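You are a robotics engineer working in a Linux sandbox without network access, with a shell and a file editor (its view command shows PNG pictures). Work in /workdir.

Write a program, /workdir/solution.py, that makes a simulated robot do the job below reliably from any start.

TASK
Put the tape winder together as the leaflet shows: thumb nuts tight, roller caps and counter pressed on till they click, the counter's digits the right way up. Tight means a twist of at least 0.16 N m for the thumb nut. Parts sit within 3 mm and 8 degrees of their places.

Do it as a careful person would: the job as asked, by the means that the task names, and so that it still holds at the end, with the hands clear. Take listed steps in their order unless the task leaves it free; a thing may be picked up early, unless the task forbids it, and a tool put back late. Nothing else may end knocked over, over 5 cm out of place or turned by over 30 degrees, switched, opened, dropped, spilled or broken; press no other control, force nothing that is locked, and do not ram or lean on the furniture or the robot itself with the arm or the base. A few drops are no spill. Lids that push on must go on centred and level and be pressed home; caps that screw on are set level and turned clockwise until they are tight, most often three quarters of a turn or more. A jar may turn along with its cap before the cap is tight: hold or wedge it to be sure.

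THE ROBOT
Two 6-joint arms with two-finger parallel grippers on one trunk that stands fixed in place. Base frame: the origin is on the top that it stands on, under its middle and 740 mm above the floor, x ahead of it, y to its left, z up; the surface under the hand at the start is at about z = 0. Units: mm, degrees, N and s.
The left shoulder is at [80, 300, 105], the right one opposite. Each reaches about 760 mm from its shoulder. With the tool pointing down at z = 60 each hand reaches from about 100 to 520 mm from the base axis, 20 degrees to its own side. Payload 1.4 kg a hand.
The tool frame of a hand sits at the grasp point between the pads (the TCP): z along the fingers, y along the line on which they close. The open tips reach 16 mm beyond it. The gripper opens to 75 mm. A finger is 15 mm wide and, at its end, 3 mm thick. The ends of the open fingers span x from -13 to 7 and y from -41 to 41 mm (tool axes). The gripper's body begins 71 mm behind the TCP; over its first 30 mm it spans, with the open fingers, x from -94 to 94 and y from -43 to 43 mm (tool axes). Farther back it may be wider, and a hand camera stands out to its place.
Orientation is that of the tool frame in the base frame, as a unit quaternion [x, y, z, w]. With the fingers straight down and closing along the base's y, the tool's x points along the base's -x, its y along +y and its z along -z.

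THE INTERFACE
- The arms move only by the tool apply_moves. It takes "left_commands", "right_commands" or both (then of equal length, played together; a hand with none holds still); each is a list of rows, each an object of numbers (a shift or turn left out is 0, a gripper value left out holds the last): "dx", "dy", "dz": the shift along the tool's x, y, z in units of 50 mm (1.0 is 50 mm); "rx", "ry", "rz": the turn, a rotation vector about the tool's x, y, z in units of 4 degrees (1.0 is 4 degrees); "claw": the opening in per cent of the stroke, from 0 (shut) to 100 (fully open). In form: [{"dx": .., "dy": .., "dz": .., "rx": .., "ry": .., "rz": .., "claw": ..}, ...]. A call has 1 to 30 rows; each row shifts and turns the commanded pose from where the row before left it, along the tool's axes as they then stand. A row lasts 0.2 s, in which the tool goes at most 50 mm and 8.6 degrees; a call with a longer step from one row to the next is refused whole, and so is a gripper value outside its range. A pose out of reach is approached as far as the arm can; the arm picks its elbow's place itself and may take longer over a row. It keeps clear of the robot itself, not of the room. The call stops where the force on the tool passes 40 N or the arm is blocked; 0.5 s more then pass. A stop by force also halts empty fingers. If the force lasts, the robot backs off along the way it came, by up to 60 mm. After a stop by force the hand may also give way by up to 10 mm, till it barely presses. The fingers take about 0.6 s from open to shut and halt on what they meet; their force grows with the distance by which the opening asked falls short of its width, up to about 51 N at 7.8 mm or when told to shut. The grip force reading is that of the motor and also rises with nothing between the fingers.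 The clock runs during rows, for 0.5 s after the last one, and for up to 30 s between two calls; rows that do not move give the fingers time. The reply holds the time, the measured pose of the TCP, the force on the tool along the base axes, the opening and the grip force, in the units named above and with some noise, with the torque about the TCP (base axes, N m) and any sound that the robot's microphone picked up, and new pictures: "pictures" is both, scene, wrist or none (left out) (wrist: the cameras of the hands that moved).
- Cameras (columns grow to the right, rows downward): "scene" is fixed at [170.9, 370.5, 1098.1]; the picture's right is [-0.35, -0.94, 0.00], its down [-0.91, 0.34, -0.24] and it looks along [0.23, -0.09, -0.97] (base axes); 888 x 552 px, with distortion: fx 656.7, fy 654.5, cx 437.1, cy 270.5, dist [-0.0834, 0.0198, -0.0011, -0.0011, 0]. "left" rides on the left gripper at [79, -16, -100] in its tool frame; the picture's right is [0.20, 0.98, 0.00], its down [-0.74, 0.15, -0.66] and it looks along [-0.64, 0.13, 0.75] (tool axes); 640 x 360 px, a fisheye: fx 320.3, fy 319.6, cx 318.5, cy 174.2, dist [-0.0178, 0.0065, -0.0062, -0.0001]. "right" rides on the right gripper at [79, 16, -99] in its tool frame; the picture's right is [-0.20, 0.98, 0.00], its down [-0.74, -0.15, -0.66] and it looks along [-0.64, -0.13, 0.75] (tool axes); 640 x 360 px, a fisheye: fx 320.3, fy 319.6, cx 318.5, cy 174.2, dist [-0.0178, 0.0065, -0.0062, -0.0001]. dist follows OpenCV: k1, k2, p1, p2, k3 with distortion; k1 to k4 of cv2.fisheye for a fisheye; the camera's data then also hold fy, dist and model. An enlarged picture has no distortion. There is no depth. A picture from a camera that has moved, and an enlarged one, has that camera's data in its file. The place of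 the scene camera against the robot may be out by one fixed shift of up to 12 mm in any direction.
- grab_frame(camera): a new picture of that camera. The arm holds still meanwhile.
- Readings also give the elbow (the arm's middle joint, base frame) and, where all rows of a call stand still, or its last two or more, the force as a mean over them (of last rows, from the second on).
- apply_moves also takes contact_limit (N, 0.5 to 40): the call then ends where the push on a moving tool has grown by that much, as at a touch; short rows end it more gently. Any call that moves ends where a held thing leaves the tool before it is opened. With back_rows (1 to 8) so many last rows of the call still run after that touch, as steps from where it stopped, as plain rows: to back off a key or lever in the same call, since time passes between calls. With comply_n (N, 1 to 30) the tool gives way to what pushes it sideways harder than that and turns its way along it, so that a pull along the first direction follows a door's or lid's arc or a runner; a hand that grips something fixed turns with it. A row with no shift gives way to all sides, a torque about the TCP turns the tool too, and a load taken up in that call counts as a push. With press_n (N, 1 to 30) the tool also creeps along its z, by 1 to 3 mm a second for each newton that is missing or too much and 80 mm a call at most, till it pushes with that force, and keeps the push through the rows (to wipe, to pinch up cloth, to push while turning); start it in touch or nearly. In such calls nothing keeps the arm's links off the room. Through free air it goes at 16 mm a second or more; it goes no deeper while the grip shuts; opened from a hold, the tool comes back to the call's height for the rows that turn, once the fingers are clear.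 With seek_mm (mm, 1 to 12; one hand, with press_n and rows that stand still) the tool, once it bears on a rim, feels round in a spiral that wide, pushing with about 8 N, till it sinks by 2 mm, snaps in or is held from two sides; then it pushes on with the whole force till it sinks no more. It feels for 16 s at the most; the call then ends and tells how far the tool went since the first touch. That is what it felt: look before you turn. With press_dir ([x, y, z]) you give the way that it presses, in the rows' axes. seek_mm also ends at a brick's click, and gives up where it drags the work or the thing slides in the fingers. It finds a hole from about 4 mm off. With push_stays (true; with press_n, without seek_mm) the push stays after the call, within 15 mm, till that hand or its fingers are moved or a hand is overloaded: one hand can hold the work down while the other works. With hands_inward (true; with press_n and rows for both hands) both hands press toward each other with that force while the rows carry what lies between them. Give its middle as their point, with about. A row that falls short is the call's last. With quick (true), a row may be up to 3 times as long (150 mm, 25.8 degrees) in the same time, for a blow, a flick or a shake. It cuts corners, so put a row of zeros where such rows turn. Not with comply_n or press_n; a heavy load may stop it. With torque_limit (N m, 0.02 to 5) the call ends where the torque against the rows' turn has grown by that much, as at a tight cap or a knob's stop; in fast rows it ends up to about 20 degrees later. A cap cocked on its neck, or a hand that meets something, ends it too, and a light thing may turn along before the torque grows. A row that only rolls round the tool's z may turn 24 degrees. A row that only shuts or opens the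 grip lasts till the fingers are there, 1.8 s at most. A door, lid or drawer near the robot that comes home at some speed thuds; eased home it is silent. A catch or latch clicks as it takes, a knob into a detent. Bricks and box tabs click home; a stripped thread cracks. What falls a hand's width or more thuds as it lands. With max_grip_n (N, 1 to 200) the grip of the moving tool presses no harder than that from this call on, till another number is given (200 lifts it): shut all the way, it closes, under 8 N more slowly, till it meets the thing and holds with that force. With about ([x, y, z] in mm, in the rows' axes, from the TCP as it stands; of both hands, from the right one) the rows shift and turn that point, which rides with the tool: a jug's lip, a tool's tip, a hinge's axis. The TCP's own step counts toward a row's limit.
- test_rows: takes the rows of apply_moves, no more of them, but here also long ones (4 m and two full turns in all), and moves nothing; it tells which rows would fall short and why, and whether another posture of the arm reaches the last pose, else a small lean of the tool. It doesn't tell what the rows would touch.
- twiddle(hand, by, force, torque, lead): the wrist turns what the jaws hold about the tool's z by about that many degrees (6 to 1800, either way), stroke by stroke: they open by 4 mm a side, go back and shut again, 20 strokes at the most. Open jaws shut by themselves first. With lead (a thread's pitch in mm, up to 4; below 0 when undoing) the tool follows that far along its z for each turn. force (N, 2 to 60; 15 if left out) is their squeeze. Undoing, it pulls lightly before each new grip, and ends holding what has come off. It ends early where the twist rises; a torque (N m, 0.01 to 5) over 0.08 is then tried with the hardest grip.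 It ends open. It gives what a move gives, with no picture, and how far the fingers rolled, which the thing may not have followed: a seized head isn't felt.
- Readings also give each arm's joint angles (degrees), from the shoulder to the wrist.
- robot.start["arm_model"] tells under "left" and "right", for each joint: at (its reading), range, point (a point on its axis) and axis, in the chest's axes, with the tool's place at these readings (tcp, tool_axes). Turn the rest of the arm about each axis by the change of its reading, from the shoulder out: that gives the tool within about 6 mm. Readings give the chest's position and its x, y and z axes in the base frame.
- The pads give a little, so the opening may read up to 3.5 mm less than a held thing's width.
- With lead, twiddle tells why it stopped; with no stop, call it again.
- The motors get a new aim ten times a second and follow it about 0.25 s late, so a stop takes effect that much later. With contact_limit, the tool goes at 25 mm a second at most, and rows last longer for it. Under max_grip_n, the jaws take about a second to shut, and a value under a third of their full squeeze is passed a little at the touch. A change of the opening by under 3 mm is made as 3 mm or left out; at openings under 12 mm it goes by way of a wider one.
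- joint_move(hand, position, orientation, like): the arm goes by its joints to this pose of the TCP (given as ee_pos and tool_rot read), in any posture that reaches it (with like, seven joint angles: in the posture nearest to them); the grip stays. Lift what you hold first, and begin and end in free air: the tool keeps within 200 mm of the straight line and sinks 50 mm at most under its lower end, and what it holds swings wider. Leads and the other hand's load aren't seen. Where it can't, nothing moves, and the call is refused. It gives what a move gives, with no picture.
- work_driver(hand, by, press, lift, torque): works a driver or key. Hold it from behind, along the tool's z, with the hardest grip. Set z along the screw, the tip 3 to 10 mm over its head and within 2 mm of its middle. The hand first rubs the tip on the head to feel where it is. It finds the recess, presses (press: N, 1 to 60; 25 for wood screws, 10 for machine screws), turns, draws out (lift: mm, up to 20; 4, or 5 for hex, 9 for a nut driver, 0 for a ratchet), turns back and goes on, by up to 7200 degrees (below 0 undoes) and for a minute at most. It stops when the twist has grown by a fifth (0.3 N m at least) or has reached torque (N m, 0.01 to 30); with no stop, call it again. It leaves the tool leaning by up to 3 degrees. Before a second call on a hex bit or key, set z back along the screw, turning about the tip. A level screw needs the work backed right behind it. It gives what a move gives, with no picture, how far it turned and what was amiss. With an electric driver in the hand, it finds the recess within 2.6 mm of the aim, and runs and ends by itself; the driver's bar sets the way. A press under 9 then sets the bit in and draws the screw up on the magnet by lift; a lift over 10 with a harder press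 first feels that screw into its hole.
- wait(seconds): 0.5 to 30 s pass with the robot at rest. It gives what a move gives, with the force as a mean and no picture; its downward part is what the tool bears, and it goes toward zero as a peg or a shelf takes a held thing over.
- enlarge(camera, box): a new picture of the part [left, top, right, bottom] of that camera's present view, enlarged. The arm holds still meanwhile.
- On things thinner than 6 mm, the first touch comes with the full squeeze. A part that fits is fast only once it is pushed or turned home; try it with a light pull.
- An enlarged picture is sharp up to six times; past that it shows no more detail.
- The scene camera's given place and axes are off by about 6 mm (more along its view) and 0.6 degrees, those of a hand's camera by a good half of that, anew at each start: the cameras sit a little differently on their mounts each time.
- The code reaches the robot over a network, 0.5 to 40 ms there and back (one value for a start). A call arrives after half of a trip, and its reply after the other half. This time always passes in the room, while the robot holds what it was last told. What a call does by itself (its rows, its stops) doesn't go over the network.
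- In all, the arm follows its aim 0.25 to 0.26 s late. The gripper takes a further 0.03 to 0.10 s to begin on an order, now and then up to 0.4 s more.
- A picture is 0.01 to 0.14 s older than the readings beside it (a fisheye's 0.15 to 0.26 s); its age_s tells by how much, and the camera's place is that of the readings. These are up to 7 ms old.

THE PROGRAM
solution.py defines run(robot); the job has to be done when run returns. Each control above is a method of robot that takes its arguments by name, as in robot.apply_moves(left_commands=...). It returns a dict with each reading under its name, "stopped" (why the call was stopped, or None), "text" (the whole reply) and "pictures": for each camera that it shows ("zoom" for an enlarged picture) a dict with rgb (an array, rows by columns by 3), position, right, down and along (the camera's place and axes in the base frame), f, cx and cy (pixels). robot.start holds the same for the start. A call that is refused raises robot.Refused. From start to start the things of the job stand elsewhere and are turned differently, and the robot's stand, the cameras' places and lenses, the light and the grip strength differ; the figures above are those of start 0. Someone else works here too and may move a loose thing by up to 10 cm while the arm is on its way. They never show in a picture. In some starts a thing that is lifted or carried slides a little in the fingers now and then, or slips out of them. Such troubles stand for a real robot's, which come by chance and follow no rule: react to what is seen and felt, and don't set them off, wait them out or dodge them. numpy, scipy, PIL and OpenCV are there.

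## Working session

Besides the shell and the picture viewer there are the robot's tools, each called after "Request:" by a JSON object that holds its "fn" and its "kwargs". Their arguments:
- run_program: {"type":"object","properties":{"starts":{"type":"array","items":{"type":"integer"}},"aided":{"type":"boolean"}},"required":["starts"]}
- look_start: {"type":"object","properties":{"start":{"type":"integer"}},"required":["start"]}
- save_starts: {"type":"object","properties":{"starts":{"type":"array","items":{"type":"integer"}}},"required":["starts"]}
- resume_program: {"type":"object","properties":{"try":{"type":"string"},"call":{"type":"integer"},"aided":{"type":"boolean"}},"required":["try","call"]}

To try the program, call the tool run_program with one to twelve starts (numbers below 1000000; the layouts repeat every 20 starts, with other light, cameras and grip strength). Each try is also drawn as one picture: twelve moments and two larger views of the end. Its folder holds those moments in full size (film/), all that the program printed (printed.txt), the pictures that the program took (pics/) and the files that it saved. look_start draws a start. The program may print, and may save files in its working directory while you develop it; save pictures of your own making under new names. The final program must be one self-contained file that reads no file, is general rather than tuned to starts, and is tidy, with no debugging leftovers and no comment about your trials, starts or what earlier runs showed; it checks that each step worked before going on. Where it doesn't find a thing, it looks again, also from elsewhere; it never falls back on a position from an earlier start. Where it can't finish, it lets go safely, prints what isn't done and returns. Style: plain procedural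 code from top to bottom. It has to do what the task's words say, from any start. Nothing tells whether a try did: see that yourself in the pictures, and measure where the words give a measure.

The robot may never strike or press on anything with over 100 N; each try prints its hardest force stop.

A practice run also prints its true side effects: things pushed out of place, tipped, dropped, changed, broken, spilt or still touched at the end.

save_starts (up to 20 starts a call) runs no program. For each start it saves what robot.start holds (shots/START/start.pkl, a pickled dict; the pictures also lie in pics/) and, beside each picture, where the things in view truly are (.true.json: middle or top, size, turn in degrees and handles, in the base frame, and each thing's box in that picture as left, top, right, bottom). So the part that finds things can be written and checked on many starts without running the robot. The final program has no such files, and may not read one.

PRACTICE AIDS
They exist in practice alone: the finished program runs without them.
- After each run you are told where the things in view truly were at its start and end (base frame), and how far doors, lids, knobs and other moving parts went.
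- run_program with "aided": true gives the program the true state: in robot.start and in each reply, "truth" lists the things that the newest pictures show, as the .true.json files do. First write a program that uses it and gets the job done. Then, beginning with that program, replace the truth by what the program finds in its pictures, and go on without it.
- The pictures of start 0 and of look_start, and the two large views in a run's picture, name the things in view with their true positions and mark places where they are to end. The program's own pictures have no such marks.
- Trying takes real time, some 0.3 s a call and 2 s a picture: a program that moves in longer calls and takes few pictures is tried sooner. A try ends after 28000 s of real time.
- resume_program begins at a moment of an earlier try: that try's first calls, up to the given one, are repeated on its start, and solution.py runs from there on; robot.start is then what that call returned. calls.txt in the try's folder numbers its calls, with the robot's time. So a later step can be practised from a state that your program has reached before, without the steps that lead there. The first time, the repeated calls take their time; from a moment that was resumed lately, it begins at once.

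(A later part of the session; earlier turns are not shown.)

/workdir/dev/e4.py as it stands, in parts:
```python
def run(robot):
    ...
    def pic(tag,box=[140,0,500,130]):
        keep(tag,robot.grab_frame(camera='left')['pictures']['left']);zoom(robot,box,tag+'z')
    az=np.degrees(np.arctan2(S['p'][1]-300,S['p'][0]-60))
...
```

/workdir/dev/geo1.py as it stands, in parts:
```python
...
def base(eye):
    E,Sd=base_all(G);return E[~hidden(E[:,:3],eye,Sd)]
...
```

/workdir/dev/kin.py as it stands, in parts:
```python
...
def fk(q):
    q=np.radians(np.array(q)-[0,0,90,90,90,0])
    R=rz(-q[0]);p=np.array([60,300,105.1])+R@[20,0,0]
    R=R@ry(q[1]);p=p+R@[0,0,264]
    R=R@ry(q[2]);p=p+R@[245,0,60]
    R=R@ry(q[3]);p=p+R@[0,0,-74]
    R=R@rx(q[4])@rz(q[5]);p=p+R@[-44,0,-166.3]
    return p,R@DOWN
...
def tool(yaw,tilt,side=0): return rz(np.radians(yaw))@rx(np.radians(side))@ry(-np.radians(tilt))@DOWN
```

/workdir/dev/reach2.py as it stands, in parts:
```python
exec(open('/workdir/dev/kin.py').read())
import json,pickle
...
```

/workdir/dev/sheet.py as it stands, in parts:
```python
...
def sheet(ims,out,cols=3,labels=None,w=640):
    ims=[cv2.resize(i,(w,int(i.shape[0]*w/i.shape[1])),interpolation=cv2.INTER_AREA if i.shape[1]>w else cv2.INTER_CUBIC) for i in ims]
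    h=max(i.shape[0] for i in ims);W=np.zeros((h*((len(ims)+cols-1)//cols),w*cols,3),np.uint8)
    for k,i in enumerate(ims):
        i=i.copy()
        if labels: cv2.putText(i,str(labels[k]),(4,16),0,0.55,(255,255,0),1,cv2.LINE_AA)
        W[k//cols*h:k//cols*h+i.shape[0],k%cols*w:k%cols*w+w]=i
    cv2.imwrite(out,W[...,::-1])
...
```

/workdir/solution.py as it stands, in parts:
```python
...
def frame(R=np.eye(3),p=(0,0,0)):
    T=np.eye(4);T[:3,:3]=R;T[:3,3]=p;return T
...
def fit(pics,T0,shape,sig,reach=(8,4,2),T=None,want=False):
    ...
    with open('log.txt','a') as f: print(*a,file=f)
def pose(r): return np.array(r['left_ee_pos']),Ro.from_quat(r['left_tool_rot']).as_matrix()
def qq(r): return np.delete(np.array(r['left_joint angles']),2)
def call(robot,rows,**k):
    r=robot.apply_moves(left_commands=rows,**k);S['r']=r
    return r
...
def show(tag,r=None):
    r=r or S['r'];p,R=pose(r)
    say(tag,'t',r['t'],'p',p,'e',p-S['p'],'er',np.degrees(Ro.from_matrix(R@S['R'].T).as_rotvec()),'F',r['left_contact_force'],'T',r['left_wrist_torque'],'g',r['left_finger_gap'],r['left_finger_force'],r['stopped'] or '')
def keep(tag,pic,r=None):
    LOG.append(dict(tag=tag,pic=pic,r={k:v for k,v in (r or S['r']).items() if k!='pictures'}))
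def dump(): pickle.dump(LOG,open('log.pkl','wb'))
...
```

View /workdir/pics/s.png

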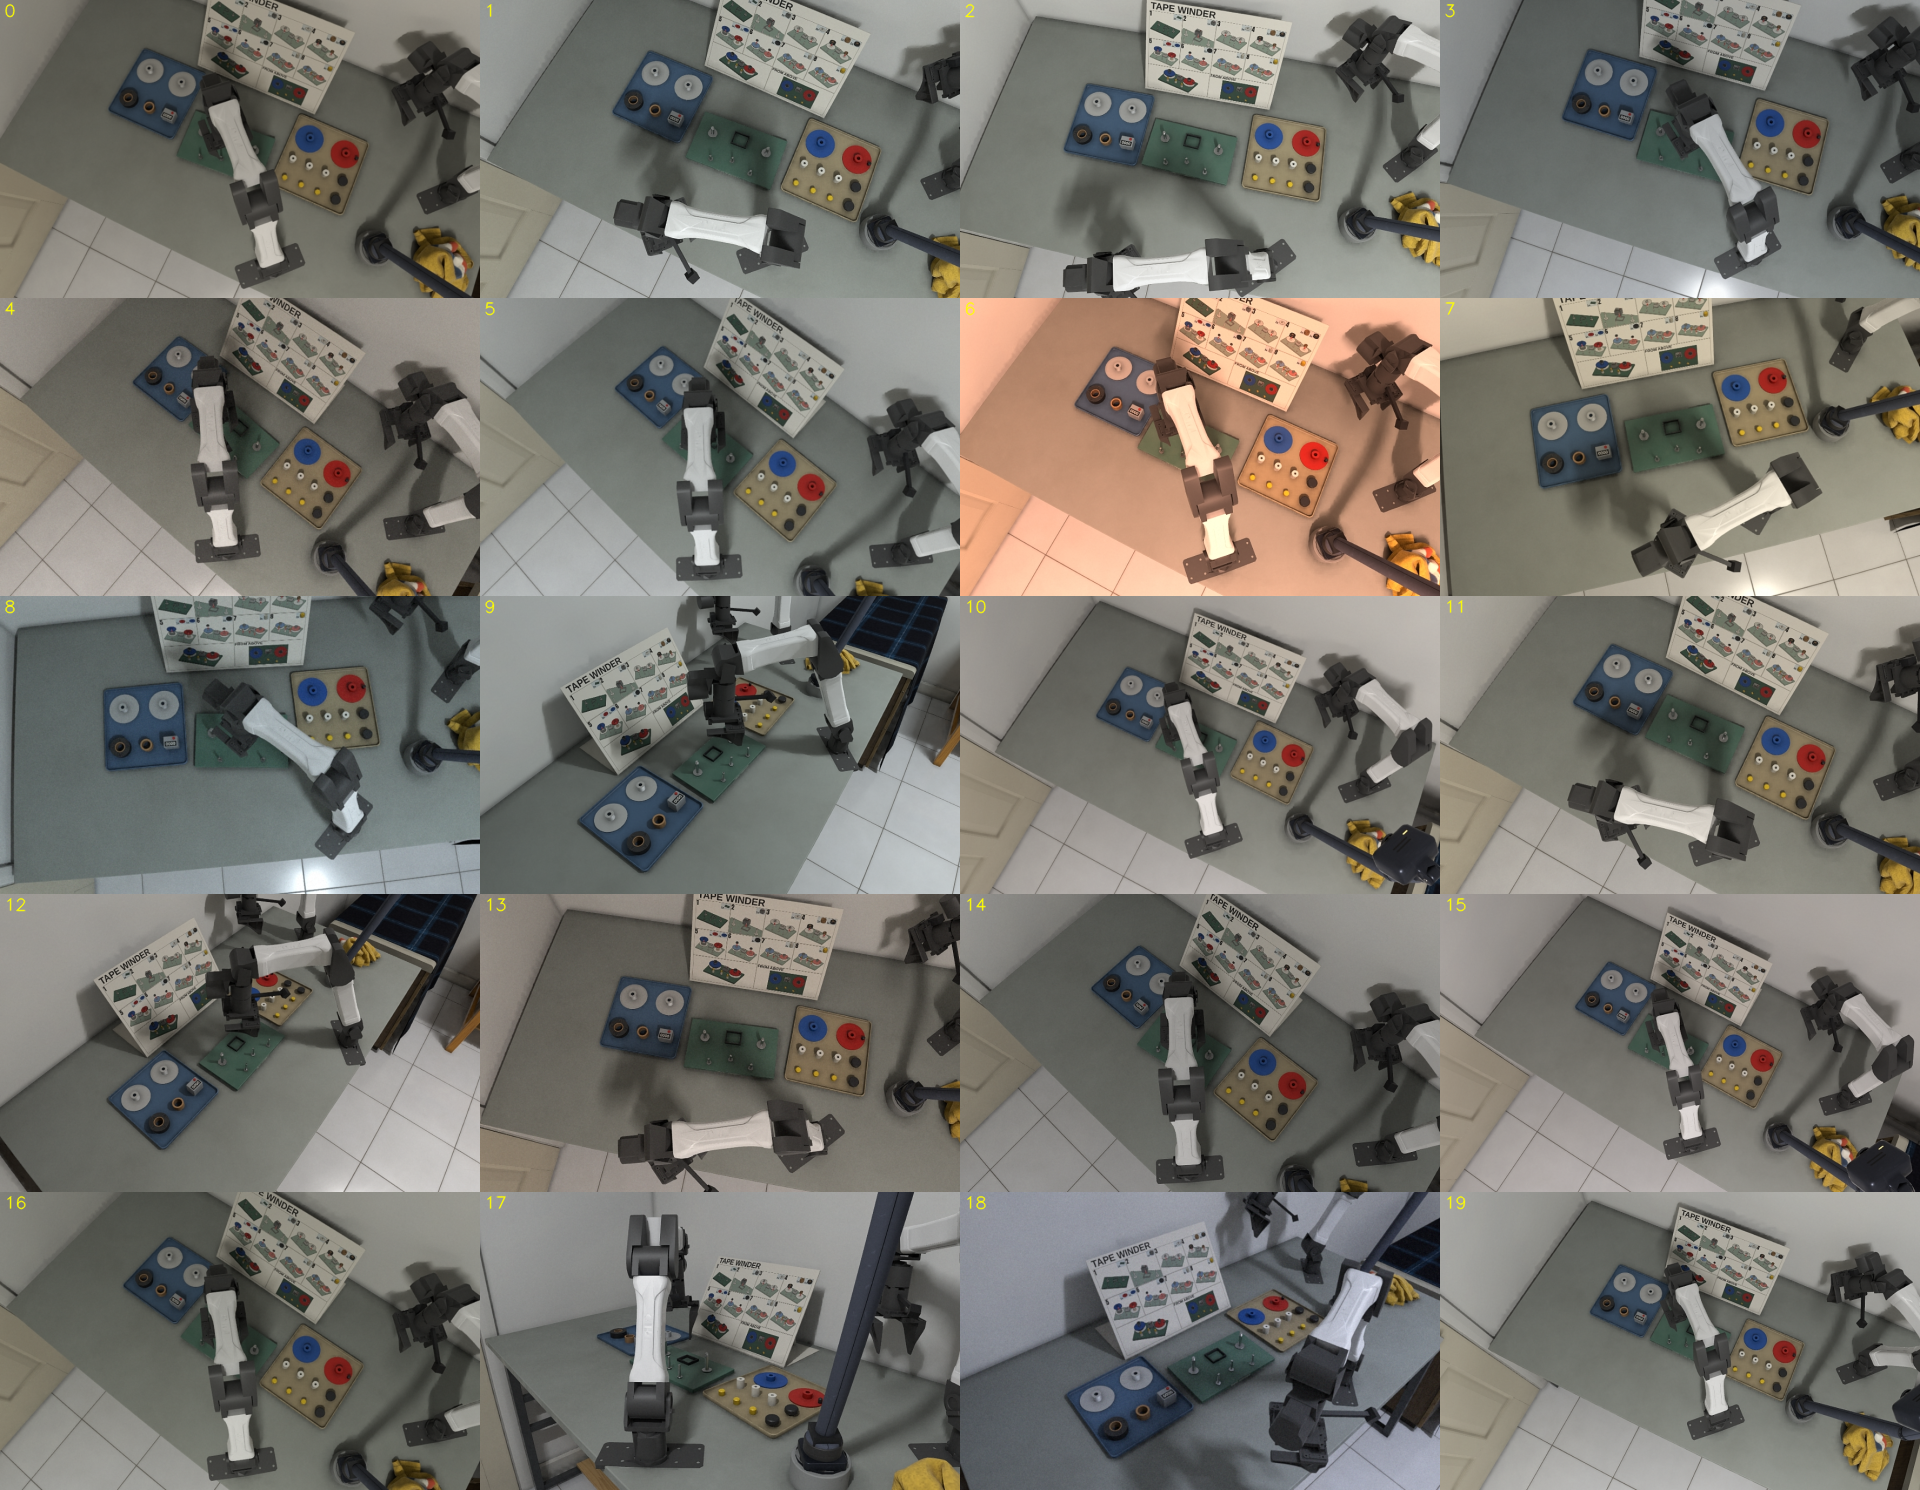

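```bash
mkdir -p /workdir/src; cd /workdir; cat > src/p1.py <<'E'
"""Puts the tape winder together with the left arm, guided by its hand camera.

Poses are 4x4 matrices in the robot's base frame; lengths are in mm, angles in degrees.
"""
from types import SimpleNamespace

import cv2
import numpy as np
from scipy.optimize import least_squares
from scipy.spatial import ConvexHull
from scipy.spatial.transform import Rotation

S = SimpleNamespace()


class Trouble(Exception):
    """A step did not work."""


def note(*words):
    pass


# ---------------------------------------------------------------- poses

def shift(x, y, z):
    T = np.eye(4)
    T[:3, 3] = x, y, z
    return T


def turn(axis, angle):
    c, s = np.cos(np.radians(angle)), np.sin(np.radians(angle))
    i, j = (axis + 1) % 3, (axis + 2) % 3
    T = np.eye(4)
    T[i, i], T[i, j], T[j, i], T[j, j] = c, -s, s, c
    return T


def twist(x):
    T = shift(*x[:3])
    T[:3, :3] = cv2.Rodrigues(np.radians(np.array(x[3:], float)))[0]
    return T


def untwist(T):
    return np.r_[T[:3, 3], Rotation.from_matrix(T[:3, :3]).as_rotvec(degrees=True)]


def inv(T):
    return np.linalg.inv(T)


def apply(T, points):
    return np.asarray(points, float) @ T[:3, :3].T + T[:3, 3]


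def wrap(angle):
    return (angle + 180) % 360 - 180


def heading(v):
    return np.degrees(np.arctan2(v[1], v[0]))


def lean(T):
    return np.degrees(np.arccos(np.clip(T[2, 2], -1, 1)))


def apart(A, B):
    return np.hypot(*(A[:2, 3] - B[:2, 3]))


# ---------------------------------------------------------------- the arm's model

SHOULDER = np.array([60, 300, 105.1])
DOWN = np.diag([-1.0, 1, -1, 1])
JOINT_ZERO = np.array([0, 0, 90, 90, 90, 0])
JOINT_LOW = np.array([-140, -80, 21, -80, 10, -112])
JOINT_HIGH = np.array([140, 110, 168, 79, 170, 112])
LINKS = [shift(*SHOULDER), shift(20, 0, 0), shift(0, 0, 264), shift(245, 0, 60), shift(0, 0, -74), np.eye(4)]
AXES = [(2, -1), (1, 1), (1, 1), (1, 1), (0, 1), (2, 1)]
FLANGE_TO_TOOL = shift(-44, 0, -166.3) @ DOWN
MASSES = [(1, 1.4, (0, 0, 132)), (2, 1.0, (122, 0, 30)), (2, 0.6, (245, 0, 60)), (5, 1.2, (-6, 0, -46))]


def link_poses(q):
    T, poses = np.eye(4), []
    for link, (axis, sign), angle in zip(LINKS, AXES, q - JOINT_ZERO):
        T = T @ link @ turn(axis, sign * angle)
        poses.append(T)
    return poses


def forward(q):
    return link_poses(q)[-1] @ FLANGE_TO_TOOL


def inverse(T):
    """The joint angles for a pose of the tool, or None if it is too far."""
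    wrist = T @ inv(FLANGE_TO_TOOL)
    q1 = -heading(wrist[:3, 3] - SHOULDER)
    wrist = turn(2, q1) @ shift(*-SHOULDER) @ wrist
    pitch = np.degrees(np.arctan2(wrist[0, 2], wrist[2, 2]))
    q5 = np.degrees(np.arcsin(np.clip(-wrist[1, 2], -1, 1)))
    q6 = np.degrees(np.arctan2(wrist[1, 0], wrist[1, 1]))
    x, _, z = wrist[:3, 3] - (20, 0, 0) + 74 * turn(1, pitch)[:3, 2]
    span, upper, fore = np.hypot(x, z), 264, np.hypot(245, 60)
    if not 50 < span < upper + fore:
        return None
    q2 = np.degrees(np.arctan2(x, z) - np.arccos((upper**2 + span**2 - fore**2) / (2 * upper * span)))
    q3 = 180 - np.degrees(np.arccos((upper**2 + fore**2 - span**2) / (2 * upper * fore)) + np.arctan2(245, 60))
    return np.array([q1, q2, q3, pitch - q2 - q3, q5, q6]) + JOINT_ZERO


def joint_torques(q, pushes):
    """The torques (N m) on the joints from forces (N) at points on the links."""
    poses, torques = link_poses(q), np.zeros(6)
    axes = np.array([sign * T[:3, axis] for T, (axis, sign) in zip(poses, AXES)])
    origins = np.array([T[:3, 3] for T in poses])
    for link, force, point in pushes:
        moments = np.cross(apply(poses[link], point) - origins, force) / 1000
        torques[:link + 1] += (moments * axes).sum(1)[:link + 1]
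    return torques


def weights(q):
    return joint_torques(q, [(link, (0, 0, -9.81 * mass), point) for link, mass, point in MASSES])


def true_pose(q):
    """Where the tool truly is at these joint readings."""
    return forward(q + S.offset + S.flex * weights(q))


def readings_for(T):
    """The joint readings at which the tool is truly at T, or None if the arm cannot go there."""
    q = inverse(T)
    if q is None or (q < JOINT_LOW).any() or (q > JOINT_HIGH).any():
        return None
    q = q - S.offset - S.flex * weights(q - S.offset - S.flex * weights(q))
    return q if q[2] > JOINT_LOW[2] - 4 and q[3] < JOINT_HIGH[3] + 2 else None


def hand_pose(point, yaw, tilt, side=0):
    """The tool at a point, facing along yaw, with its fingers tilted that way from straight down."""
    return shift(*point) @ turn(2, yaw) @ turn(0, side) @ turn(1, -tilt) @ DOWN


def bearing(point):
    return heading(point[:2] - SHOULDER[:2])


def radius(point):
    return np.hypot(*(point[:2] - SHOULDER[:2]))


def polar(angle, distance, z):
    return np.array([SHOULDER[0] + distance * np.cos(np.radians(angle)),
                     SHOULDER[1] + distance * np.sin(np.radians(angle)), z])


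# ---------------------------------------------------------------- shapes

def ring(x, y, z, r):
    """Points along an edge, each with the edge's direction."""
    count = int(np.clip(4 * r, 16, 72))
    a = np.arange(count) * 2 * np.pi / count
    return np.c_[x + r * np.cos(a), y + r * np.sin(a), np.full(count, z), -np.sin(a), np.cos(a), np.zeros(count)]


def line(p, q, count):
    p, q = np.array(p, float), np.array(q, float)
    along = (np.arange(count)[:, None] + 1) / (count + 1)
    return np.c_[p + along * (q - p), np.tile((q - p) / np.linalg.norm(q - p), (count, 1))]


def rectangle(x, y, z, half_x, half_y, count):
    c = [(x + i * half_x, y + j * half_y, z) for i, j in ((-1, -1), (1, -1), (1, 1), (-1, 1))]
    return np.vstack([line(c[i - 1], c[i], count) for i in range(4)])


def solid(points):
    """The planes round the convex hull of the points."""
    return np.unique(ConvexHull(points).equations.round(5), axis=0)


def box(x, y, half_x, half_y, z0, z1):
    return solid([(x + i * half_x, y + j * half_y, z) for i in (-1, 1) for j in (-1, 1) for z in (z0, z1)])


def shape(edges=(), posts=(), solids=()):
    return SimpleNamespace(edges=list(edges), posts=list(posts), solids=list(solids))


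def turned(profile, x=0, y=0, more=None):
    """A round shape from the (radius, height) corners of its profile, from the bottom up."""
    result = more or shape()
    result.edges += [ring(x, y, z, r) for r, z in profile]
    a = np.arange(20) * np.pi / 10
    for (r0, z0), (r1, z1) in zip(profile, profile[1:]):
        if z1 > z0:
            result.solids.append(solid([(x + r * np.cos(t), y + r * np.sin(t), z)
                                        for r, z in ((r0, z0), (r1, z1)) for t in a]))
        if r0 == r1 and z1 > z0 + 4:
            result.posts.append((x, y, r0, z0, z1))
    return result


def outline(form, eye):
    """All edges of a shape, with the sides of its round posts as seen from the eye."""
    edges = list(form.edges)
    for x, y, r, z0, z1 in form.posts:
        towards = np.arctan2(eye[1] - y, eye[0] - x)
        spread = np.arccos(min(1, r / np.hypot(eye[0] - x, eye[1] - y)))
        for a in (towards - spread, towards + spread):
            px, py = x + r * np.cos(a), y + r * np.sin(a)
            edges.append(line((px, py, z0), (px, py, z1), int(min(z1 - z0, 16))))
    return np.vstack(edges)


def hidden(points, eye, solids, grow):
    """Which points lie behind one of the solids, grown by a margin, as seen from the eye."""
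    result = np.zeros(len(points), bool)
    for planes in solids:
        a = points @ planes[:, :3].T + planes[:, 3] - grow
        b = planes[:, :3] @ eye + planes[:, 3] - grow
        t = a / np.where(a == b, 1e-9, a - b)
        enter = np.where(a > 0, np.where(b > 0, 2, t), 0).max(1)
        leave = np.where(b > 0, t, 1).min(1)
        result |= leave > enter
    return result


def distance_to(points, solids):
    """A lower bound of each point's distance from the solids."""
    return np.min([(points @ planes[:, :3].T + planes[:, 3]).max(1) for planes in solids], axis=0)


SPINDLES = [(-86, 20), (86, 20)]
PINS = [(-62, -58), (0, -40), (62, -58)]
SOCKET = (0, 31)


def base_shape():
    form = shape([rectangle(0, 0, 12.5, 135, 80, 30)], solids=[box(0, 0, 135, 80, 0, 12.5)])
    for x, y in SPINDLES:
        form.edges += [ring(x, y, 17, 13.9), ring(x, y, 67.1, 2.95)]
        form.posts += [(x, y, 5, 19, 55), (x, y, 4, 60, 66)]
        form.solids += turned([(5, 14), (5, 57), (4, 57), (4, 66)], x, y).solids
    for x, y in PINS:
        form.edges += [ring(x, y, 17, 6.9), ring(x, y, 51.8, 1.75)]
        form.posts += [(x, y, 3, 19, 50)]
        form.solids += turned([(3, 14), (3, 50.8)], x, y).solids
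    for z in (13.8, 21.75):
        form.edges += [rectangle(*SOCKET, z, 24.5, 20.85, 10), rectangle(*SOCKET, z, 20.5, 16.75, 10)]
    for side in (-1, 1):
        form.solids += [box(side * 22.5, SOCKET[1], 2, 20.85, 13, 21.75),
                        box(0, SOCKET[1] + side * 18.8, 24.5, 2.05, 13, 21.75)]
    return form


def finger_shape(gap):
    """The two fingers in the tool's frame."""
    corners = np.array([(7, 0, 16), (7.25, 2.8, 17.2), (7.5, 7.7, -11.1), (7.7, 25, -53), (-5.8, 0, 16),
                        (-43.6, 1.8, -27.6), (-5.8, 2.8, 17.2), (-30, 7.7, -11.1), (7.5, 1, -11.1),
                        (7.7, 3, -53), (-62, 3, -53), (-62, 25, -53)])
    form = shape()
    for side in (-1, 1):
        c = corners * (1, side, 1) + (0, side * gap / 2, 0)
        form.edges += [line(c[1], c[2], 14), line(c[2], c[3], 16), line(c[0], c[1], 3)]
        if gap > (30 if side > 0 else 60):
            form.edges += [line(c[4], c[5], 16), line(c[0], c[4], 6)]
        form.solids += [solid(c[[0, 1, 2, 4, 6, 7, 8]]), solid(c[[2, 3, 5, 7, 8, 9, 10, 11]])]
    return form


def counter_shape():
    form = turned([(3.5, 34), (3.5, 37)], 12, 9)
    form.edges += [rectangle(0, 0, z, 19.6, 15.6, 14) for z in (0.4, 33.6)]
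    form.edges += [line((i * 19.6, j * 15.6, 0), (i * 19.6, j * 15.6, 34), 14) for i in (-1, 1) for j in (-1, 1)]
    form.solids.append(box(0, 0, 19.6, 15.6, 0.4, 33.6))
    return form


def kind(form, reach, height, width, grip_z, colour, spot):
    """A kind of part: how far it spreads, how high it is, how wide and how high up the fingertips take it,
    and its colour at a radius and height on its upper side."""
    return SimpleNamespace(form=form, reach=reach, height=height, width=width, grip_z=grip_z,
                           colour=np.array(colour, float), spot=spot)


UPPER_FLANGE = [(45, 0), (45, 3), (12, 3), (12, 16), (5.5, 16)]
KINDS = {
    'counter': kind(counter_shape(), 26, 37, 40, 14, (150, 150, 148), (12, 34)),
    'lower flange': kind(turned([(45, 0), (45, 3), (12, 3), (12, 20), (5.5, 20)]), 45, 20, 24, 6, (155, 155, 150), (35, 3)),
    'full roll': kind(turned([(29, 0), (29, 20), (16, 20), (13, 20)]), 29, 20, 58, 4, (42, 42, 42), (23, 20)),
    'empty core': kind(turned([(17, 0), (17, 20), (13, 20)]), 17, 20, 34, 4, (165, 115, 70), (15, 20)),
    'upper flange': kind(turned(UPPER_FLANGE), 45, 16, 24, 5.5, (35, 70, 150), (30, 3)),
    'crank flange': kind(turned(UPPER_FLANGE), 45, 16, 24, 5.5, (160, 35, 30), (26, 3)),
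    'thumb nut': kind(turned([(9, 0), (9, 5), (15, 5), (15, 16), (13, 18)]), 15, 18, 30, 4, (48, 48, 48), (8, 18)),
    'guide roller': kind(turned([(10, 0), (10, 24), (3.5, 24)]), 10, 24, 20, 9, (205, 205, 195), (7, 24)),
    'roller cap': kind(turned([(8, 0), (8, 12), (6, 14)]), 8, 14, 16, 3, (205, 170, 35), (3, 14)),
}
BASE = base_shape()
PLATE_COLOUR = np.array([72.0, 105, 85])
TRAY_FLOOR = 4

E
cat > src/p2.py <<'E'

# ---------------------------------------------------------------- moving

FRICTION = np.array([0.25, 0.65, 0.5, 0.5, 0.5, 0.3])
CAMERA_CORNERS = np.array([(x, y, z) for x, z in ((95, -84), (63, -113), (111, -103), (79, -132)) for y in (-42, -16, 10)])


def take_in(reply):
    """Keeps a reply's readings."""
    rough = forward(np.delete(reply['left_joint angles'], 2))
    rough[:3, 3] = reply['left_ee_pos']
    q = inverse(rough)
    S.q = np.delete(reply['left_joint angles'], 2) if q is None or q[2] < 35 else q
    S.tool = true_pose(S.q)
    S.gap = reply['left_finger_gap']
    S.reply = reply


def row_between(A, B):
    values = untwist(inv(A) @ B) / (50, 50, 50, 4, 4, 4)
    return dict(zip(('dx', 'dy', 'dz', 'rx', 'ry', 'rz'), values.tolist()))


def command(aims, step=25, rest=0, **options):
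    """Moves the commanded joint angles through the aims, in rows of at most step mm."""
    rows = []
    for aim in aims:
        if aim is None:
            rows.append({'dx': 0})
            continue
        length = max(np.linalg.norm((forward(aim) - forward(S.aim))[:3, 3]), 5 * np.abs(aim - S.aim).max())
        poses = [forward(q) for q in np.linspace(S.aim, aim, int(length / step) + 2)]
        rows += [row_between(A, B) for A, B in zip(poses, poses[1:])]
        S.aim = aim
    rows += [{'dx': 0}] * rest
    for first in range(0, len(rows), 30):
        take_in(S.robot.apply_moves(left_commands=rows[first:first + 30], **options))
        if S.reply['stopped']:
            S.aim = S.q
            return False
    return True


def set_claw(gap, force=200):
    """Opens or shuts the fingers to a gap."""
    row = {'claw': float(np.clip(gap / 75 * 100, 0, 100))}
    take_in(S.robot.apply_moves(left_commands=[row, {'dx': 0}, {'dx': 0}], max_grip_n=force))


def aim_for(q, previous):
    """The command that brings the joints from previous to q against their friction and sag."""
    return q + FRICTION * np.clip((q - previous) / 0.1, -1, 1) + S.sag * weights(q)


def hand_points(gap):
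    """Points on the outside of the fingers, the gripper's body and the camera, in the tool's frame."""
    fingers = [(x, side * (gap / 2 + y), z) for side in (-1, 1)
               for x, y, z in ((7, 0, 16), (7, 3, 16), (-6, 0, 16), (-6, 3, 16), (7, 5, 3), (-18, 5, 3), (7, 8, -11),
                               (-12, 8, -11), (-30, 8, -11), (7, 16, -32), (-20, 16, -32), (-46, 16, -32),
                               (7, 25, -53), (-28, 25, -53), (-62, 25, -53))]
    body = [(x, y, -71) for x in (-94, -60, -25, 10) for y in (-45, -15, 15, 45)]
    stalk = [(x, -16, -110) for x in (25, 45)]
    return np.vstack([fingers, body, stalk, CAMERA_CORNERS])


def clearance(T, gap, ignore=(), load=True):
    """How far the hand at T, with what it holds, stays from the table and from the known things."""
    points = hand_points(gap)
    room = apply(T, points[30:])[:, 2].min() - 12
    if load and S.held:
        points = np.vstack([points, apply(S.grip, np.vstack(S.held.form.edges)[::2, :3])])
    points = apply(T, points)
    for thing in S.things:
        if thing is not S.held and not any(thing is other for other in ignore) and apart(thing.pose, T) < 330:
            room = min(room, distance_to(apply(inv(thing.pose), points), thing.form.solids).min())
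    return room


def raised(T, z):
    """The readings for T lifted to a height, and drawn in towards the shoulder as far as that needs."""
    for inward in range(0, 300, 10):
        point = polar(bearing(T[:3, 3]), radius(T[:3, 3]) - inward, max(z, T[2, 3]))
        q = readings_for(shift(*(point - T[:3, 3])) @ T)
        if q is not None:
            return q
    raise Trouble('the hand cannot rise there')


def travel(T):
    """Moves the tool through free air to about T, over whatever is in the way."""
    goal = readings_for(T)
    if goal is None:
        raise Trouble('a place is out of reach')
    needed = min(18, clearance(S.tool, S.gap) - 1, clearance(T, S.gap) - 1)
    for z in (None, 70, 90, 110, 130, 160, 200):
        stops = [S.q] + ([raised(S.tool, z), raised(T, z)] if z else []) + [goal]
        way = [q for a, b in zip(stops, stops[1:]) for q in np.linspace(a, b, int(np.abs(b - a).max() / 3) + 2)[1:]]
        if all(clearance(true_pose(q), S.gap) > needed for q in way):
            break
    aims = []
    for a, b in zip(stops, stops[1:]):
        if np.abs(b - a).max() > 0.05:
            aims += [aim_for(b, a), None]
    if aims and not command(aims):
        raise Trouble('the arm was stopped on its way: ' + str(S.reply['stopped']))


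# ---------------------------------------------------------------- seeing

def project(picture, points):
    """The pixels of points that are given in the base frame."""
    x, y, z = np.moveaxis(apply(picture.view, points), -1, 0)
    if picture.dist is None:
        scale = 1 / np.maximum(z, 1e-3)
    else:
        r = np.hypot(x, y) + 1e-9
        angle = np.arctan2(r, z)
        scale = angle * np.polyval(np.r_[picture.dist[::-1], 1], np.minimum(angle**2, 1.7)) / r
    return np.stack([picture.fx * x * scale + picture.cx, picture.fy * y * scale + picture.cy], -1)


def sample(image, pixels):
    flat = pixels.reshape(-1, 2).astype(np.float32)
    grid = np.resize(flat, (len(flat) // 1000 + 1, 1000, 2))
    values = cv2.remap(image, grid, None, cv2.INTER_LINEAR, borderMode=cv2.BORDER_REPLICATE)
    return values.reshape(-1, image.shape[2])[:len(flat)].reshape(pixels.shape[:-1] + (-1,))


def in_frame(picture, pixels, margin=4):
    return ((pixels > margin) & (pixels < np.array(picture.image.shape[1::-1]) - 1 - margin)).all(-1)


def place_camera(picture, tool):
    picture.tool = tool
    picture.view = inv(tool @ S.mount)
    picture.eye = (tool @ S.mount)[:3, 3]
    return picture


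def as_picture(data):
    picture = SimpleNamespace(image=cv2.GaussianBlur(data['rgb'].astype(np.float32), (0, 0), 0.7),
                              fx=data['f'], fy=data.get('fy', data['f']), cx=data['cx'], cy=data['cy'],
                              dist=data.get('dist'), q=S.q, fingers=finger_shape(S.gap))
    return place_camera(picture, S.tool)


def wide_picture():
    return as_picture(S.robot.grab_frame(camera='left')['pictures']['left'])


def box_picture(left, top, right, bottom):
    return as_picture(S.robot.enlarge(camera='left', box=[float(left), float(top), float(right), float(bottom)])
                      ['pictures']['zoom'])


def close_picture(points, margin=12):
    """An enlarged picture that shows these points."""
    pixels = project(place_camera(S.lens, S.tool), points)
    middle = np.clip((pixels.min(0) + pixels.max(0)) / 2, (60, 30), (580, 330))
    half = np.clip(np.abs(pixels - middle).max(0) + margin, 30, 190)
    return box_picture(*np.maximum(middle - half, 0), *np.minimum(middle + half, (640, 360)))


def unhidden(picture, points, but=None):
    """Which points are hidden neither by the fingers nor by a known thing."""
    to_tool = inv(picture.tool)
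    free = ~hidden(apply(to_tool, points), apply(to_tool, picture.eye), picture.fingers.solids,
                   0.3 if but is S.held else 1.5)
    for thing in S.things:
        pose = picture.tool @ S.grip if thing is S.held else thing.pose
        if thing is not but and np.linalg.norm(pose[:3, 3] - points.mean(0)) < 300:
            free &= ~hidden(apply(inv(pose), points), apply(inv(pose), picture.eye), thing.form.solids, 1.0)
    return free


def visible_edges(picture, thing, T):
    eye = apply(inv(T), picture.eye)
    edges = outline(thing.form, eye)
    edges = edges[in_frame(picture, project(picture, apply(T, edges[:, :3])))]
    edges = edges[~hidden(edges[:, :3], eye, thing.form.solids, -0.3)]
    return edges[unhidden(picture, apply(T, edges[:, :3]), thing)] if len(edges) else edges


def edge_pixels(picture, T, edges):
    """The pixels of edge points, and the unit normals of the edges there."""
    pixels = project(picture, apply(T, edges[..., :3]))
    along = project(picture, apply(T, edges[..., :3] + 0.05 * edges[..., 3:])) - pixels
    along /= np.linalg.norm(along, axis=-1, keepdims=True) + 1e-12
    return pixels, along[..., ::-1] * (1, -1)


def steps_across(picture, pixels, normals, reach):
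    """Where the picture has steps along each normal, and how clear they are."""
    offsets = np.arange(-reach - 1, reach + 1.01, 0.5)
    grid = pixels[:, None] + offsets[:, None] * normals[:, None]
    sideways = (normals[:, ::-1] * (-1, 1))[:, None]
    colours = sum(sample(picture.image, grid + k * sideways) for k in (-1.2, 0, 1.2)) / 3
    change = colours[:, 2:] - colours[:, :-2]
    size = np.sqrt(change.mean(2)**2 + 3 * change.var(2))
    before, here, after = size[:, :-2], size[:, 1:-1], size[:, 2:]
    where = offsets[2:-2] + 0.25 * (before - after) / np.minimum(before - 2 * here + after, -1e-6)
    contrast = here / (0.03 * colours.mean(2)[:, 2:-2] + 1.2)
    peak = (here > before) & (here >= after)
    return peak * where, peak * contrast**2 / (contrast**2 + 2) * np.sqrt(np.minimum(contrast, 9))


def fit_edges(pictures, edges_of, expected, spread, reaches, start=None):
    """The pose near the expected one at which a shape's edges lie on the pictures' edges, and the share that do."""
    T = expected if start is None else start
    share = 0
    for reach in reaches:
        views = []
        for picture in pictures:
            edges = edges_of(picture, T)
            if len(edges):
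                pixels, normals = edge_pixels(picture, T, edges)
                steps = steps_across(picture, pixels, normals, int(np.ceil(1.5 * reach)))
                views.append((picture, edges[:, :3], pixels, normals, *steps))
        if sum(len(view[1]) for view in views) < 12:
            return T, 0
        for turn_number in range(4):
            sigma = max(0.6 * reach * 0.8**turn_number, 0.6)
            H = np.diag(1 / np.square(spread))
            b = -H @ untwist(inv(expected) @ T)
            nudged = [T] + [T @ twist(0.01 * unit) for unit in np.eye(6)]
            hits = []
            for picture, points, pixels, normals, where, clear in views:
                across = np.array([((project(picture, apply(P, points)) - pixels) * normals).sum(1) for P in nudged])
                J = (across[1:] - across[0]).T / 0.01
                misses = where - across[0][:, None]
                merit = clear * np.exp(-0.5 * (misses / sigma)**2)
                best = np.arange(len(points)), merit.argmax(1)
                weight = np.minimum(merit[best], 1) / (1 + (misses[best] / (0.6 * sigma))**2) / (2 * sigma**2)
                H += J.T @ (J * weight[:, None])
                b += J.T @ (weight * misses[best])
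                hits.append((np.abs(misses[best]) < max(1.2, 0.6 * reach)) & (clear[best] > 0.4))
            T = T @ twist(np.linalg.solve(H, b))
            share = np.concatenate(hits).mean()
    return T, share


def fit_thing(pictures, thing, expected, spread, slack, start=None):
    """Fits a thing whose edges may lie up to slack mm from where they are expected."""
    reach = slack * pictures[0].fx / np.linalg.norm(pictures[0].eye - expected[:3, 3])
    reaches = np.geomspace(np.clip(reach, 3, 40), 2, 3 + int(reach > 8) + int(reach > 16))
    return fit_edges(pictures, lambda picture, T: visible_edges(picture, thing, T), expected, spread, reaches, start)


def edge_agreement(picture, pixels, normals, blur=1.0):
    """How well the picture's edges run across these normals: 1 if all do, 0 by chance."""
    key = 'tensor%g' % blur
    if not hasattr(picture, key):
        image = cv2.GaussianBlur(picture.image, (0, 0), blur)
        gx, gy = cv2.Sobel(image, -1, 1, 0) / 8, cv2.Sobel(image, -1, 0, 1) / 8
        floor = (0.015 * image.mean(2) + 0.7)**2 * 3 / blur**2
        tensor = np.dstack([(gx * gx - gy * gy).sum(2), (2 * gx * gy).sum(2)])
        setattr(picture, key, tensor / ((gx * gx + gy * gy).sum(2) + floor)[..., None])
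    tensor = sample(getattr(picture, key), pixels)
    nx, ny = normals[..., 0], normals[..., 1]
    return ((tensor[..., 0] * (nx * nx - ny * ny) + tensor[..., 1] * 2 * nx * ny) * in_frame(picture, pixels)).mean(-1)


def colour_gap(colours, wanted):
    """How unlike the wanted colour these are, with little weight on brightness; under 1 is alike."""
    ratio = np.log((colours * S.balance + 12) / (wanted + 12))
    return np.sqrt(ratio.var(-1) / 0.13**2 + (ratio.mean(-1) / 0.55)**2)


def ground_grid(picture, z, step):
    """A grid of level points round the foot of the camera, and their pixels."""
    middle = picture.eye[:2] + 0.5 * (picture.eye[2] + 200) * inv(picture.view)[:2, 2]
    ticks = np.arange(-330, 330, step)
    points = np.stack(np.broadcast_arrays(middle[0] + ticks[None], middle[1] + ticks[:, None], z), -1)
    return points, project(picture, points)

E
cat > src/p3.py <<'E'

# ---------------------------------------------------------------- finding the camera, the base and the arm's errors

def park_right_arm():
    """Draws the idle right hand back from the work."""
    position = np.array(S.reply['right_ee_pos'])
    axes = Rotation.from_quat(S.reply['right_tool_rot']).as_matrix()
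    way = np.array([210, -330, max(position[2], 150)]) - position
    count = int(np.linalg.norm(way) / 25) + 1
    row = dict(zip(('dx', 'dy', 'dz'), (axes.T @ way / count / 50).tolist()))
    take_in(S.robot.apply_moves(right_commands=[row] * count))


def calibrate_camera():
    """Finds how the camera sits on the hand from pictures of the fingers."""
    pictures = []
    for gap in (9, 41, 75):
        set_claw(gap)
        pictures.append(place_camera(box_picture(190, 80, 450, 280), np.eye(4)))

    def edges_of(picture, T):
        edges = np.vstack(picture.fingers.edges)
        return edges[in_frame(picture, project(picture, apply(T, edges[:, :3])))]

    T, share = fit_edges(pictures, edges_of, np.eye(4), (3, 3, 3, 0.35, 0.35, 0.35), (45, 35, 25, 16, 10, 6, 4, 3, 2))
    note('fingers', untwist(T), share)
    if share > 0.6:
        S.mount = inv(T) @ S.mount
    return share > 0.6


def guess_base(picture):
    """Rough poses of the base from the green of its plate, both ways round."""
    points, pixels = ground_grid(picture, 13, 3)
    colours = sample(picture.image, pixels)
    seen = in_frame(picture, pixels)
    grey = np.median(colours[seen], axis=0)
    logs = np.log((colours + 8) / (grey + 8))
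    green = seen & (logs[..., 1] - logs[..., 0] > 0.17) & (logs[..., 1] - logs[..., 2] > 0.02)
    green = cv2.morphologyEx(green.astype(np.uint8), cv2.MORPH_OPEN, np.ones((5, 5)))
    count, labels, stats, _ = cv2.connectedComponentsWithStats(green)
    guesses = []
    for label in 1 + np.argsort(-stats[1:, cv2.CC_STAT_AREA])[:2]:
        (x, y), (a, b), angle = cv2.minAreaRect(points[labels == label][:, :2].astype(np.float32))
        if 190 < max(a, b) < 360 and 110 < min(a, b) < 220:
            guesses += [shift(x, y, 0) @ turn(2, angle + 90 * (b > a) + half) for half in (0, 180)]
    return guesses


def swing_onto_edges(picture, thing, T, span):
    """Moves a pose across the view, by up to span degrees, to where its edges agree best with the picture."""
    edges = visible_edges(picture, thing, T)
    if not len(edges):
        return T
    pixels, normals = edge_pixels(picture, T, edges)
    ticks = np.arange(-span, span + 0.1, 0.4)
    swings = [inv(picture.view) @ turn(0, a) @ turn(1, b) @ picture.view @ T for a in ticks for b in ticks]
    pixels = np.array([project(picture, apply(P, edges[:, :3])) for P in swings])
    return swings[edge_agreement(picture, pixels, normals, 2.0).argmax()]


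def find_base(picture):
    """The base's pose in a picture, with no knowledge of where it was, or None."""
    fits = []
    for guess in guess_base(picture):
        T, _ = fit_thing([picture], S.base, guess, (30, 30, 30, 6, 6, 6), 25)
        fits.append(fit_thing([picture], S.base, T, (30, 30, 30, 6, 6, 6), 8))
    note('base guesses', [share for _, share in fits])
    T, share = max(fits, key=lambda fit: fit[1], default=(None, 0))
    return T if share > 0.55 else None


def search_base():
    """Looks round for the base and returns the picture that shows it."""
    for angle, distance, z in ((0, 300, 230), (-15, 340, 250), (15, 260, 250), (-40, 300, 230), (40, 300, 230),
                               (0, 400, 260), (-10, 220, 230)):
        travel(hand_pose(polar(angle, distance, z), angle, 26))
        picture = wide_picture()
        T = find_base(picture)
        if T is not None:
            S.base.pose = T
            return picture
    raise Trouble('the winder base was not found')


def fit_arm(sightings):
    """Fits the joints' offsets and flex, and the base's pose, to sightings of the base from several postures."""
    first = true_pose(sightings[0][0]) @ sightings[0][1]
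    level = shift(*first[:2, 3], 0) @ turn(2, heading(first[:3, 0]))
    loads = [weights(q) for q, _ in sightings]
    usual_flex = np.array([0, 0.09, 0.1, 0.9, 2.5, 0])
    spread = np.r_[1e-3, [4] * 5, 1e-3, 0.06, 0.15, 0.7, 1.5, 1e-3, 30, 30, 0.5, 0.02, 0.02, 10, [0.15] * 3, [0.3] * 3]

    def misfit(x):
        x = x * spread
        to_base, mount = inv(level @ twist(x[12:18])), twist(x[18:])
        return np.concatenate([untwist(to_base @ forward(q + x[:6] + (usual_flex + x[6:12]) * load) @ mount @ seen)
                               / (0.8, 0.8, 0.8, 0.2, 0.2, 0.2) for (q, seen), load in zip(sightings, loads)])

    result = least_squares(lambda x: np.r_[misfit(x), x], np.zeros(24), loss='soft_l1', f_scale=2, max_nfev=25)
    x = result.x * spread
    S.offset, S.flex, S.base.pose = x[:6], usual_flex + x[6:12], level @ twist(x[12:18])
    S.tool = true_pose(S.q)
    note('arm', x, 'rms', misfit(result.x).reshape(-1, 6).std(0))
    return twist(x[18:])


def pose_looking_at(point, yaw, tilt, distance):
    """The tool's pose from which the camera sees the point at a distance, well clear of the fingers."""
    T = hand_pose((0, 0, 0), yaw, tilt)
    return shift(*(point - apply(T @ S.mount, distance * np.array([0, -0.42, 0.91])))) @ T


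def calibrate_arm():
    """Looks at the base from many postures to learn how far the joint readings are from the truth."""
    loose = (10, 10, 10, 3, 3, 3)
    picture = search_base()
    sightings = [(picture.q, inv(picture.tool) @ S.base.pose)]
    fit_arm(sightings)
    for x, yaw, tilt, distance in ((0, 0, 20, 260), (40, -35, 15, 240), (-40, -45, 32, 250), (-50, 0, 40, 230),
                                   (-40, 40, 30, 230), (30, 45, 18, 230), (70, 10, 5, 200), (60, -60, 20, 210),
                                   (-60, -15, 20, 200), (0, 15, 35, 280)):
        point = apply(S.base.pose, (x, 0, 20))
        T = pose_looking_at(point, bearing(point) + yaw, tilt, distance)
        travel(true_pose(raised(T, 125)))
        picture = box_picture(110, 0, 530, 150)
        T = swing_onto_edges(picture, S.base, S.base.pose, 6 if len(sightings) < 5 else 2)
        T, share = fit_thing([picture], S.base, T, loose, 7)
        note('calibration view', share, untwist(inv(S.base.pose) @ T))
        if share > 0.55:
            sightings.append((picture.q, inv(picture.tool) @ T))
            mount = fit_arm(sightings)
    if len(sightings) < 6:
        raise Trouble('the base was not seen well enough to guide the arm')
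    S.mount = mount @ S.mount
    S.things.append(S.base)


def begin(robot):
    vars(S).clear()
    S.robot, S.held, S.things = robot, None, []
    S.offset, S.flex, S.sag, S.balance = np.zeros(6), np.zeros(6), np.zeros(6), np.ones(3)
    S.base = SimpleNamespace(name='winder base', form=BASE, pose=np.eye(4))
    take_in(robot.start)
    S.aim = S.q
    camera = robot.start['pictures']['left']
    seat = shift(*camera['position'])
    seat[:3, :3] = Rotation.from_matrix(np.c_[camera['right'], camera['down'], camera['along']]).as_matrix()
    S.mount = inv(S.tool) @ seat
    S.lens = as_picture(camera)
    park_right_arm()
    travel(true_pose(raised(hand_pose(S.tool[:3, 3], bearing(S.tool[:3, 3]), 24), 220)))
    for angle in (20, -20, 40, 0):
        travel(hand_pose(polar(angle, 300, 230), angle, 24))
        if calibrate_camera():
            return
    raise Trouble('the fingers were not seen clearly')

E
cat > src/dbg.py <<'E'


# ================= development hooks
import pickle,time,traceback
np.set_printoptions(precision=2,suppress=True,linewidth=200)
DBG=SimpleNamespace(n=0,moves=[],shots=[],calls=0,t0=time.time())
def note(*w):
    with open('log.txt','a') as f: print('[%d]'%DBG.calls,*[round(float(x),2) if isinstance(x,(float,np.floating)) else x for x in w],file=f)
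class Spy:
    def __init__(s,r): s.r=r;s.start=r.start;s.Refused=r.Refused
    def __getattr__(s,k):
        def f(**a):
            DBG.calls+=1;o=getattr(s.r,k)(**a)
            if k not in('enlarge','grab_frame','test_rows'):
                t=o['text']
                if o.get('stopped') or 'sound' in t.lower() or k!='apply_moves' or 'press_n' in a: note('   >>',k,{x:y for x,y in a.items() if 'commands' not in x},'|',' / '.join(l for l in t.split('\n') if not l.startswith(('left_','right_','chest','t:'))))
            return o
        return f
_take_in=take_in
def take_in(r):
    _take_in(r)
    DBG.moves.append(dict(call=DBG.calls,t=r['t'],aim=getattr(S,'aim',S.q).copy(),q=S.q.copy(),tool=S.tool,F=r['left_contact_force'],M=r['left_wrist_torque'],gap=S.gap,gf=r['left_finger_force'],stopped=r['stopped'],held=S.held.name if S.held else None))
def overlay(picture,T,edges,tag):
    img=picture.image.astype(np.uint8).copy();k=1.5
    img=cv2.resize(img,None,fx=k,fy=k,interpolation=cv2.INTER_CUBIC)
    if len(edges):
        for u in project(picture,apply(T,edges[:,:3])): cv2.circle(img,tuple(np.round(((u+.5)*k-.5)*16).astype(int).tolist()),14,(255,0,255),-1,cv2.LINE_AA,4)
    cv2.putText(img,'%d c%d %s'%(DBG.n,DBG.calls,tag),(4,22),0,.8,(255,255,0),2,cv2.LINE_AA)
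    cv2.imwrite('v%03d.jpg'%DBG.n,img[...,::-1],[1,88]);DBG.n+=1
_fit_thing=fit_thing
def fit_thing(pictures,thing,expected,spread,slack,start=None):
    T,share=_fit_thing(pictures,thing,expected,spread,slack,start)
    if getattr(DBG,'draw',True):
        for p in pictures: overlay(p,T,visible_edges(p,thing,T),'%s %.2f'%(thing.name,share))
        if getattr(DBG,'keep',False): DBG.shots.append(dict(call=DBG.calls,name=thing.name,T=T,expected=expected,share=share,held=thing is S.held,pics=[{**{k:v for k,v in vars(p).items() if not k.startswith('tensor')},'image':p.image.round().astype(np.uint8)} for p in pictures]))
    return T,share
_run=run
def run(robot):
    try: _run(Spy(robot))
    except Exception: note(traceback.format_exc());print(traceback.format_exc()[-600:])
    note('real s',time.time()-DBG.t0,'sim t',S.reply['t'])
    pickle.dump(dict(moves=DBG.moves,shots=DBG.shots,S={k:v for k,v in vars(S).items() if k not in('robot','reply')}),open('log.pkl','wb'))
E
cat > src/t1.py <<'E'
def run(robot):
    DBG.keep=True
    begin(robot)
    calibrate_arm()
    for a,r,z,t in((15,470,190,33),(-45,270,200,18),(-65,250,170,15),(-30,330,170,20)):
        travel(hand_pose(polar(a,r,z),a,t))
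        for p in(wide_picture(),box_picture(110,0,530,150)):
            DBG.shots.append(dict(name='survey',pics=[{**vars(p),'image':p.image.round().astype(np.uint8)}]));overlay(p,np.eye(4),[],'survey')
E
cat > dev/v.py <<'E'
import sys,glob,cv2
sys.path.insert(0,'/workdir/dev');from sheet import sheet
d=sorted(glob.glob('/workdir/runs/'+sys.argv[1]+'*'))[-1]
idx=eval(sys.argv[2]);sheet([cv2.imread(d+'/v%03d.jpg'%i)[...,::-1] for i in idx],'/workdir/pics/s.png',int(sys.argv[3]) if len(sys.argv)>3 else 3,None,int(sys.argv[4]) if len(sys.argv)>4 else 500)
E
cat src/p1.py src/p2.py src/p3.py src/t1.py src/dbg.py > solution.py; python3 - <<'E'
exec(open('/workdir/solution.py').read())
exec(open('/workdir/dev/kin.py').read().replace('DOWN','DN'))
q=np.array([10,30,70,60,80,20.]);print(forward(q),fk(q),inverse(forward(q)),weights(q))
E
```

```text
[[ -0.95  -0.1    0.3  490.92]
 [ -0.17   0.96  -0.23 179.65]
 [ -0.27  -0.27  -0.93 115.16]
 [  0.     0.     0.     1.  ]] (array([490.92, 179.65, 115.16]), array([[-0.95, -0.1 ,  0.3 ],
       [-0.17,  0.96, -0.23],
       [-0.27, -0.27, -0.93]])) [10. 30. 70. 60. 80. 20.] [ 0.   10.62  6.09  0.42  0.11 -0.02]
```

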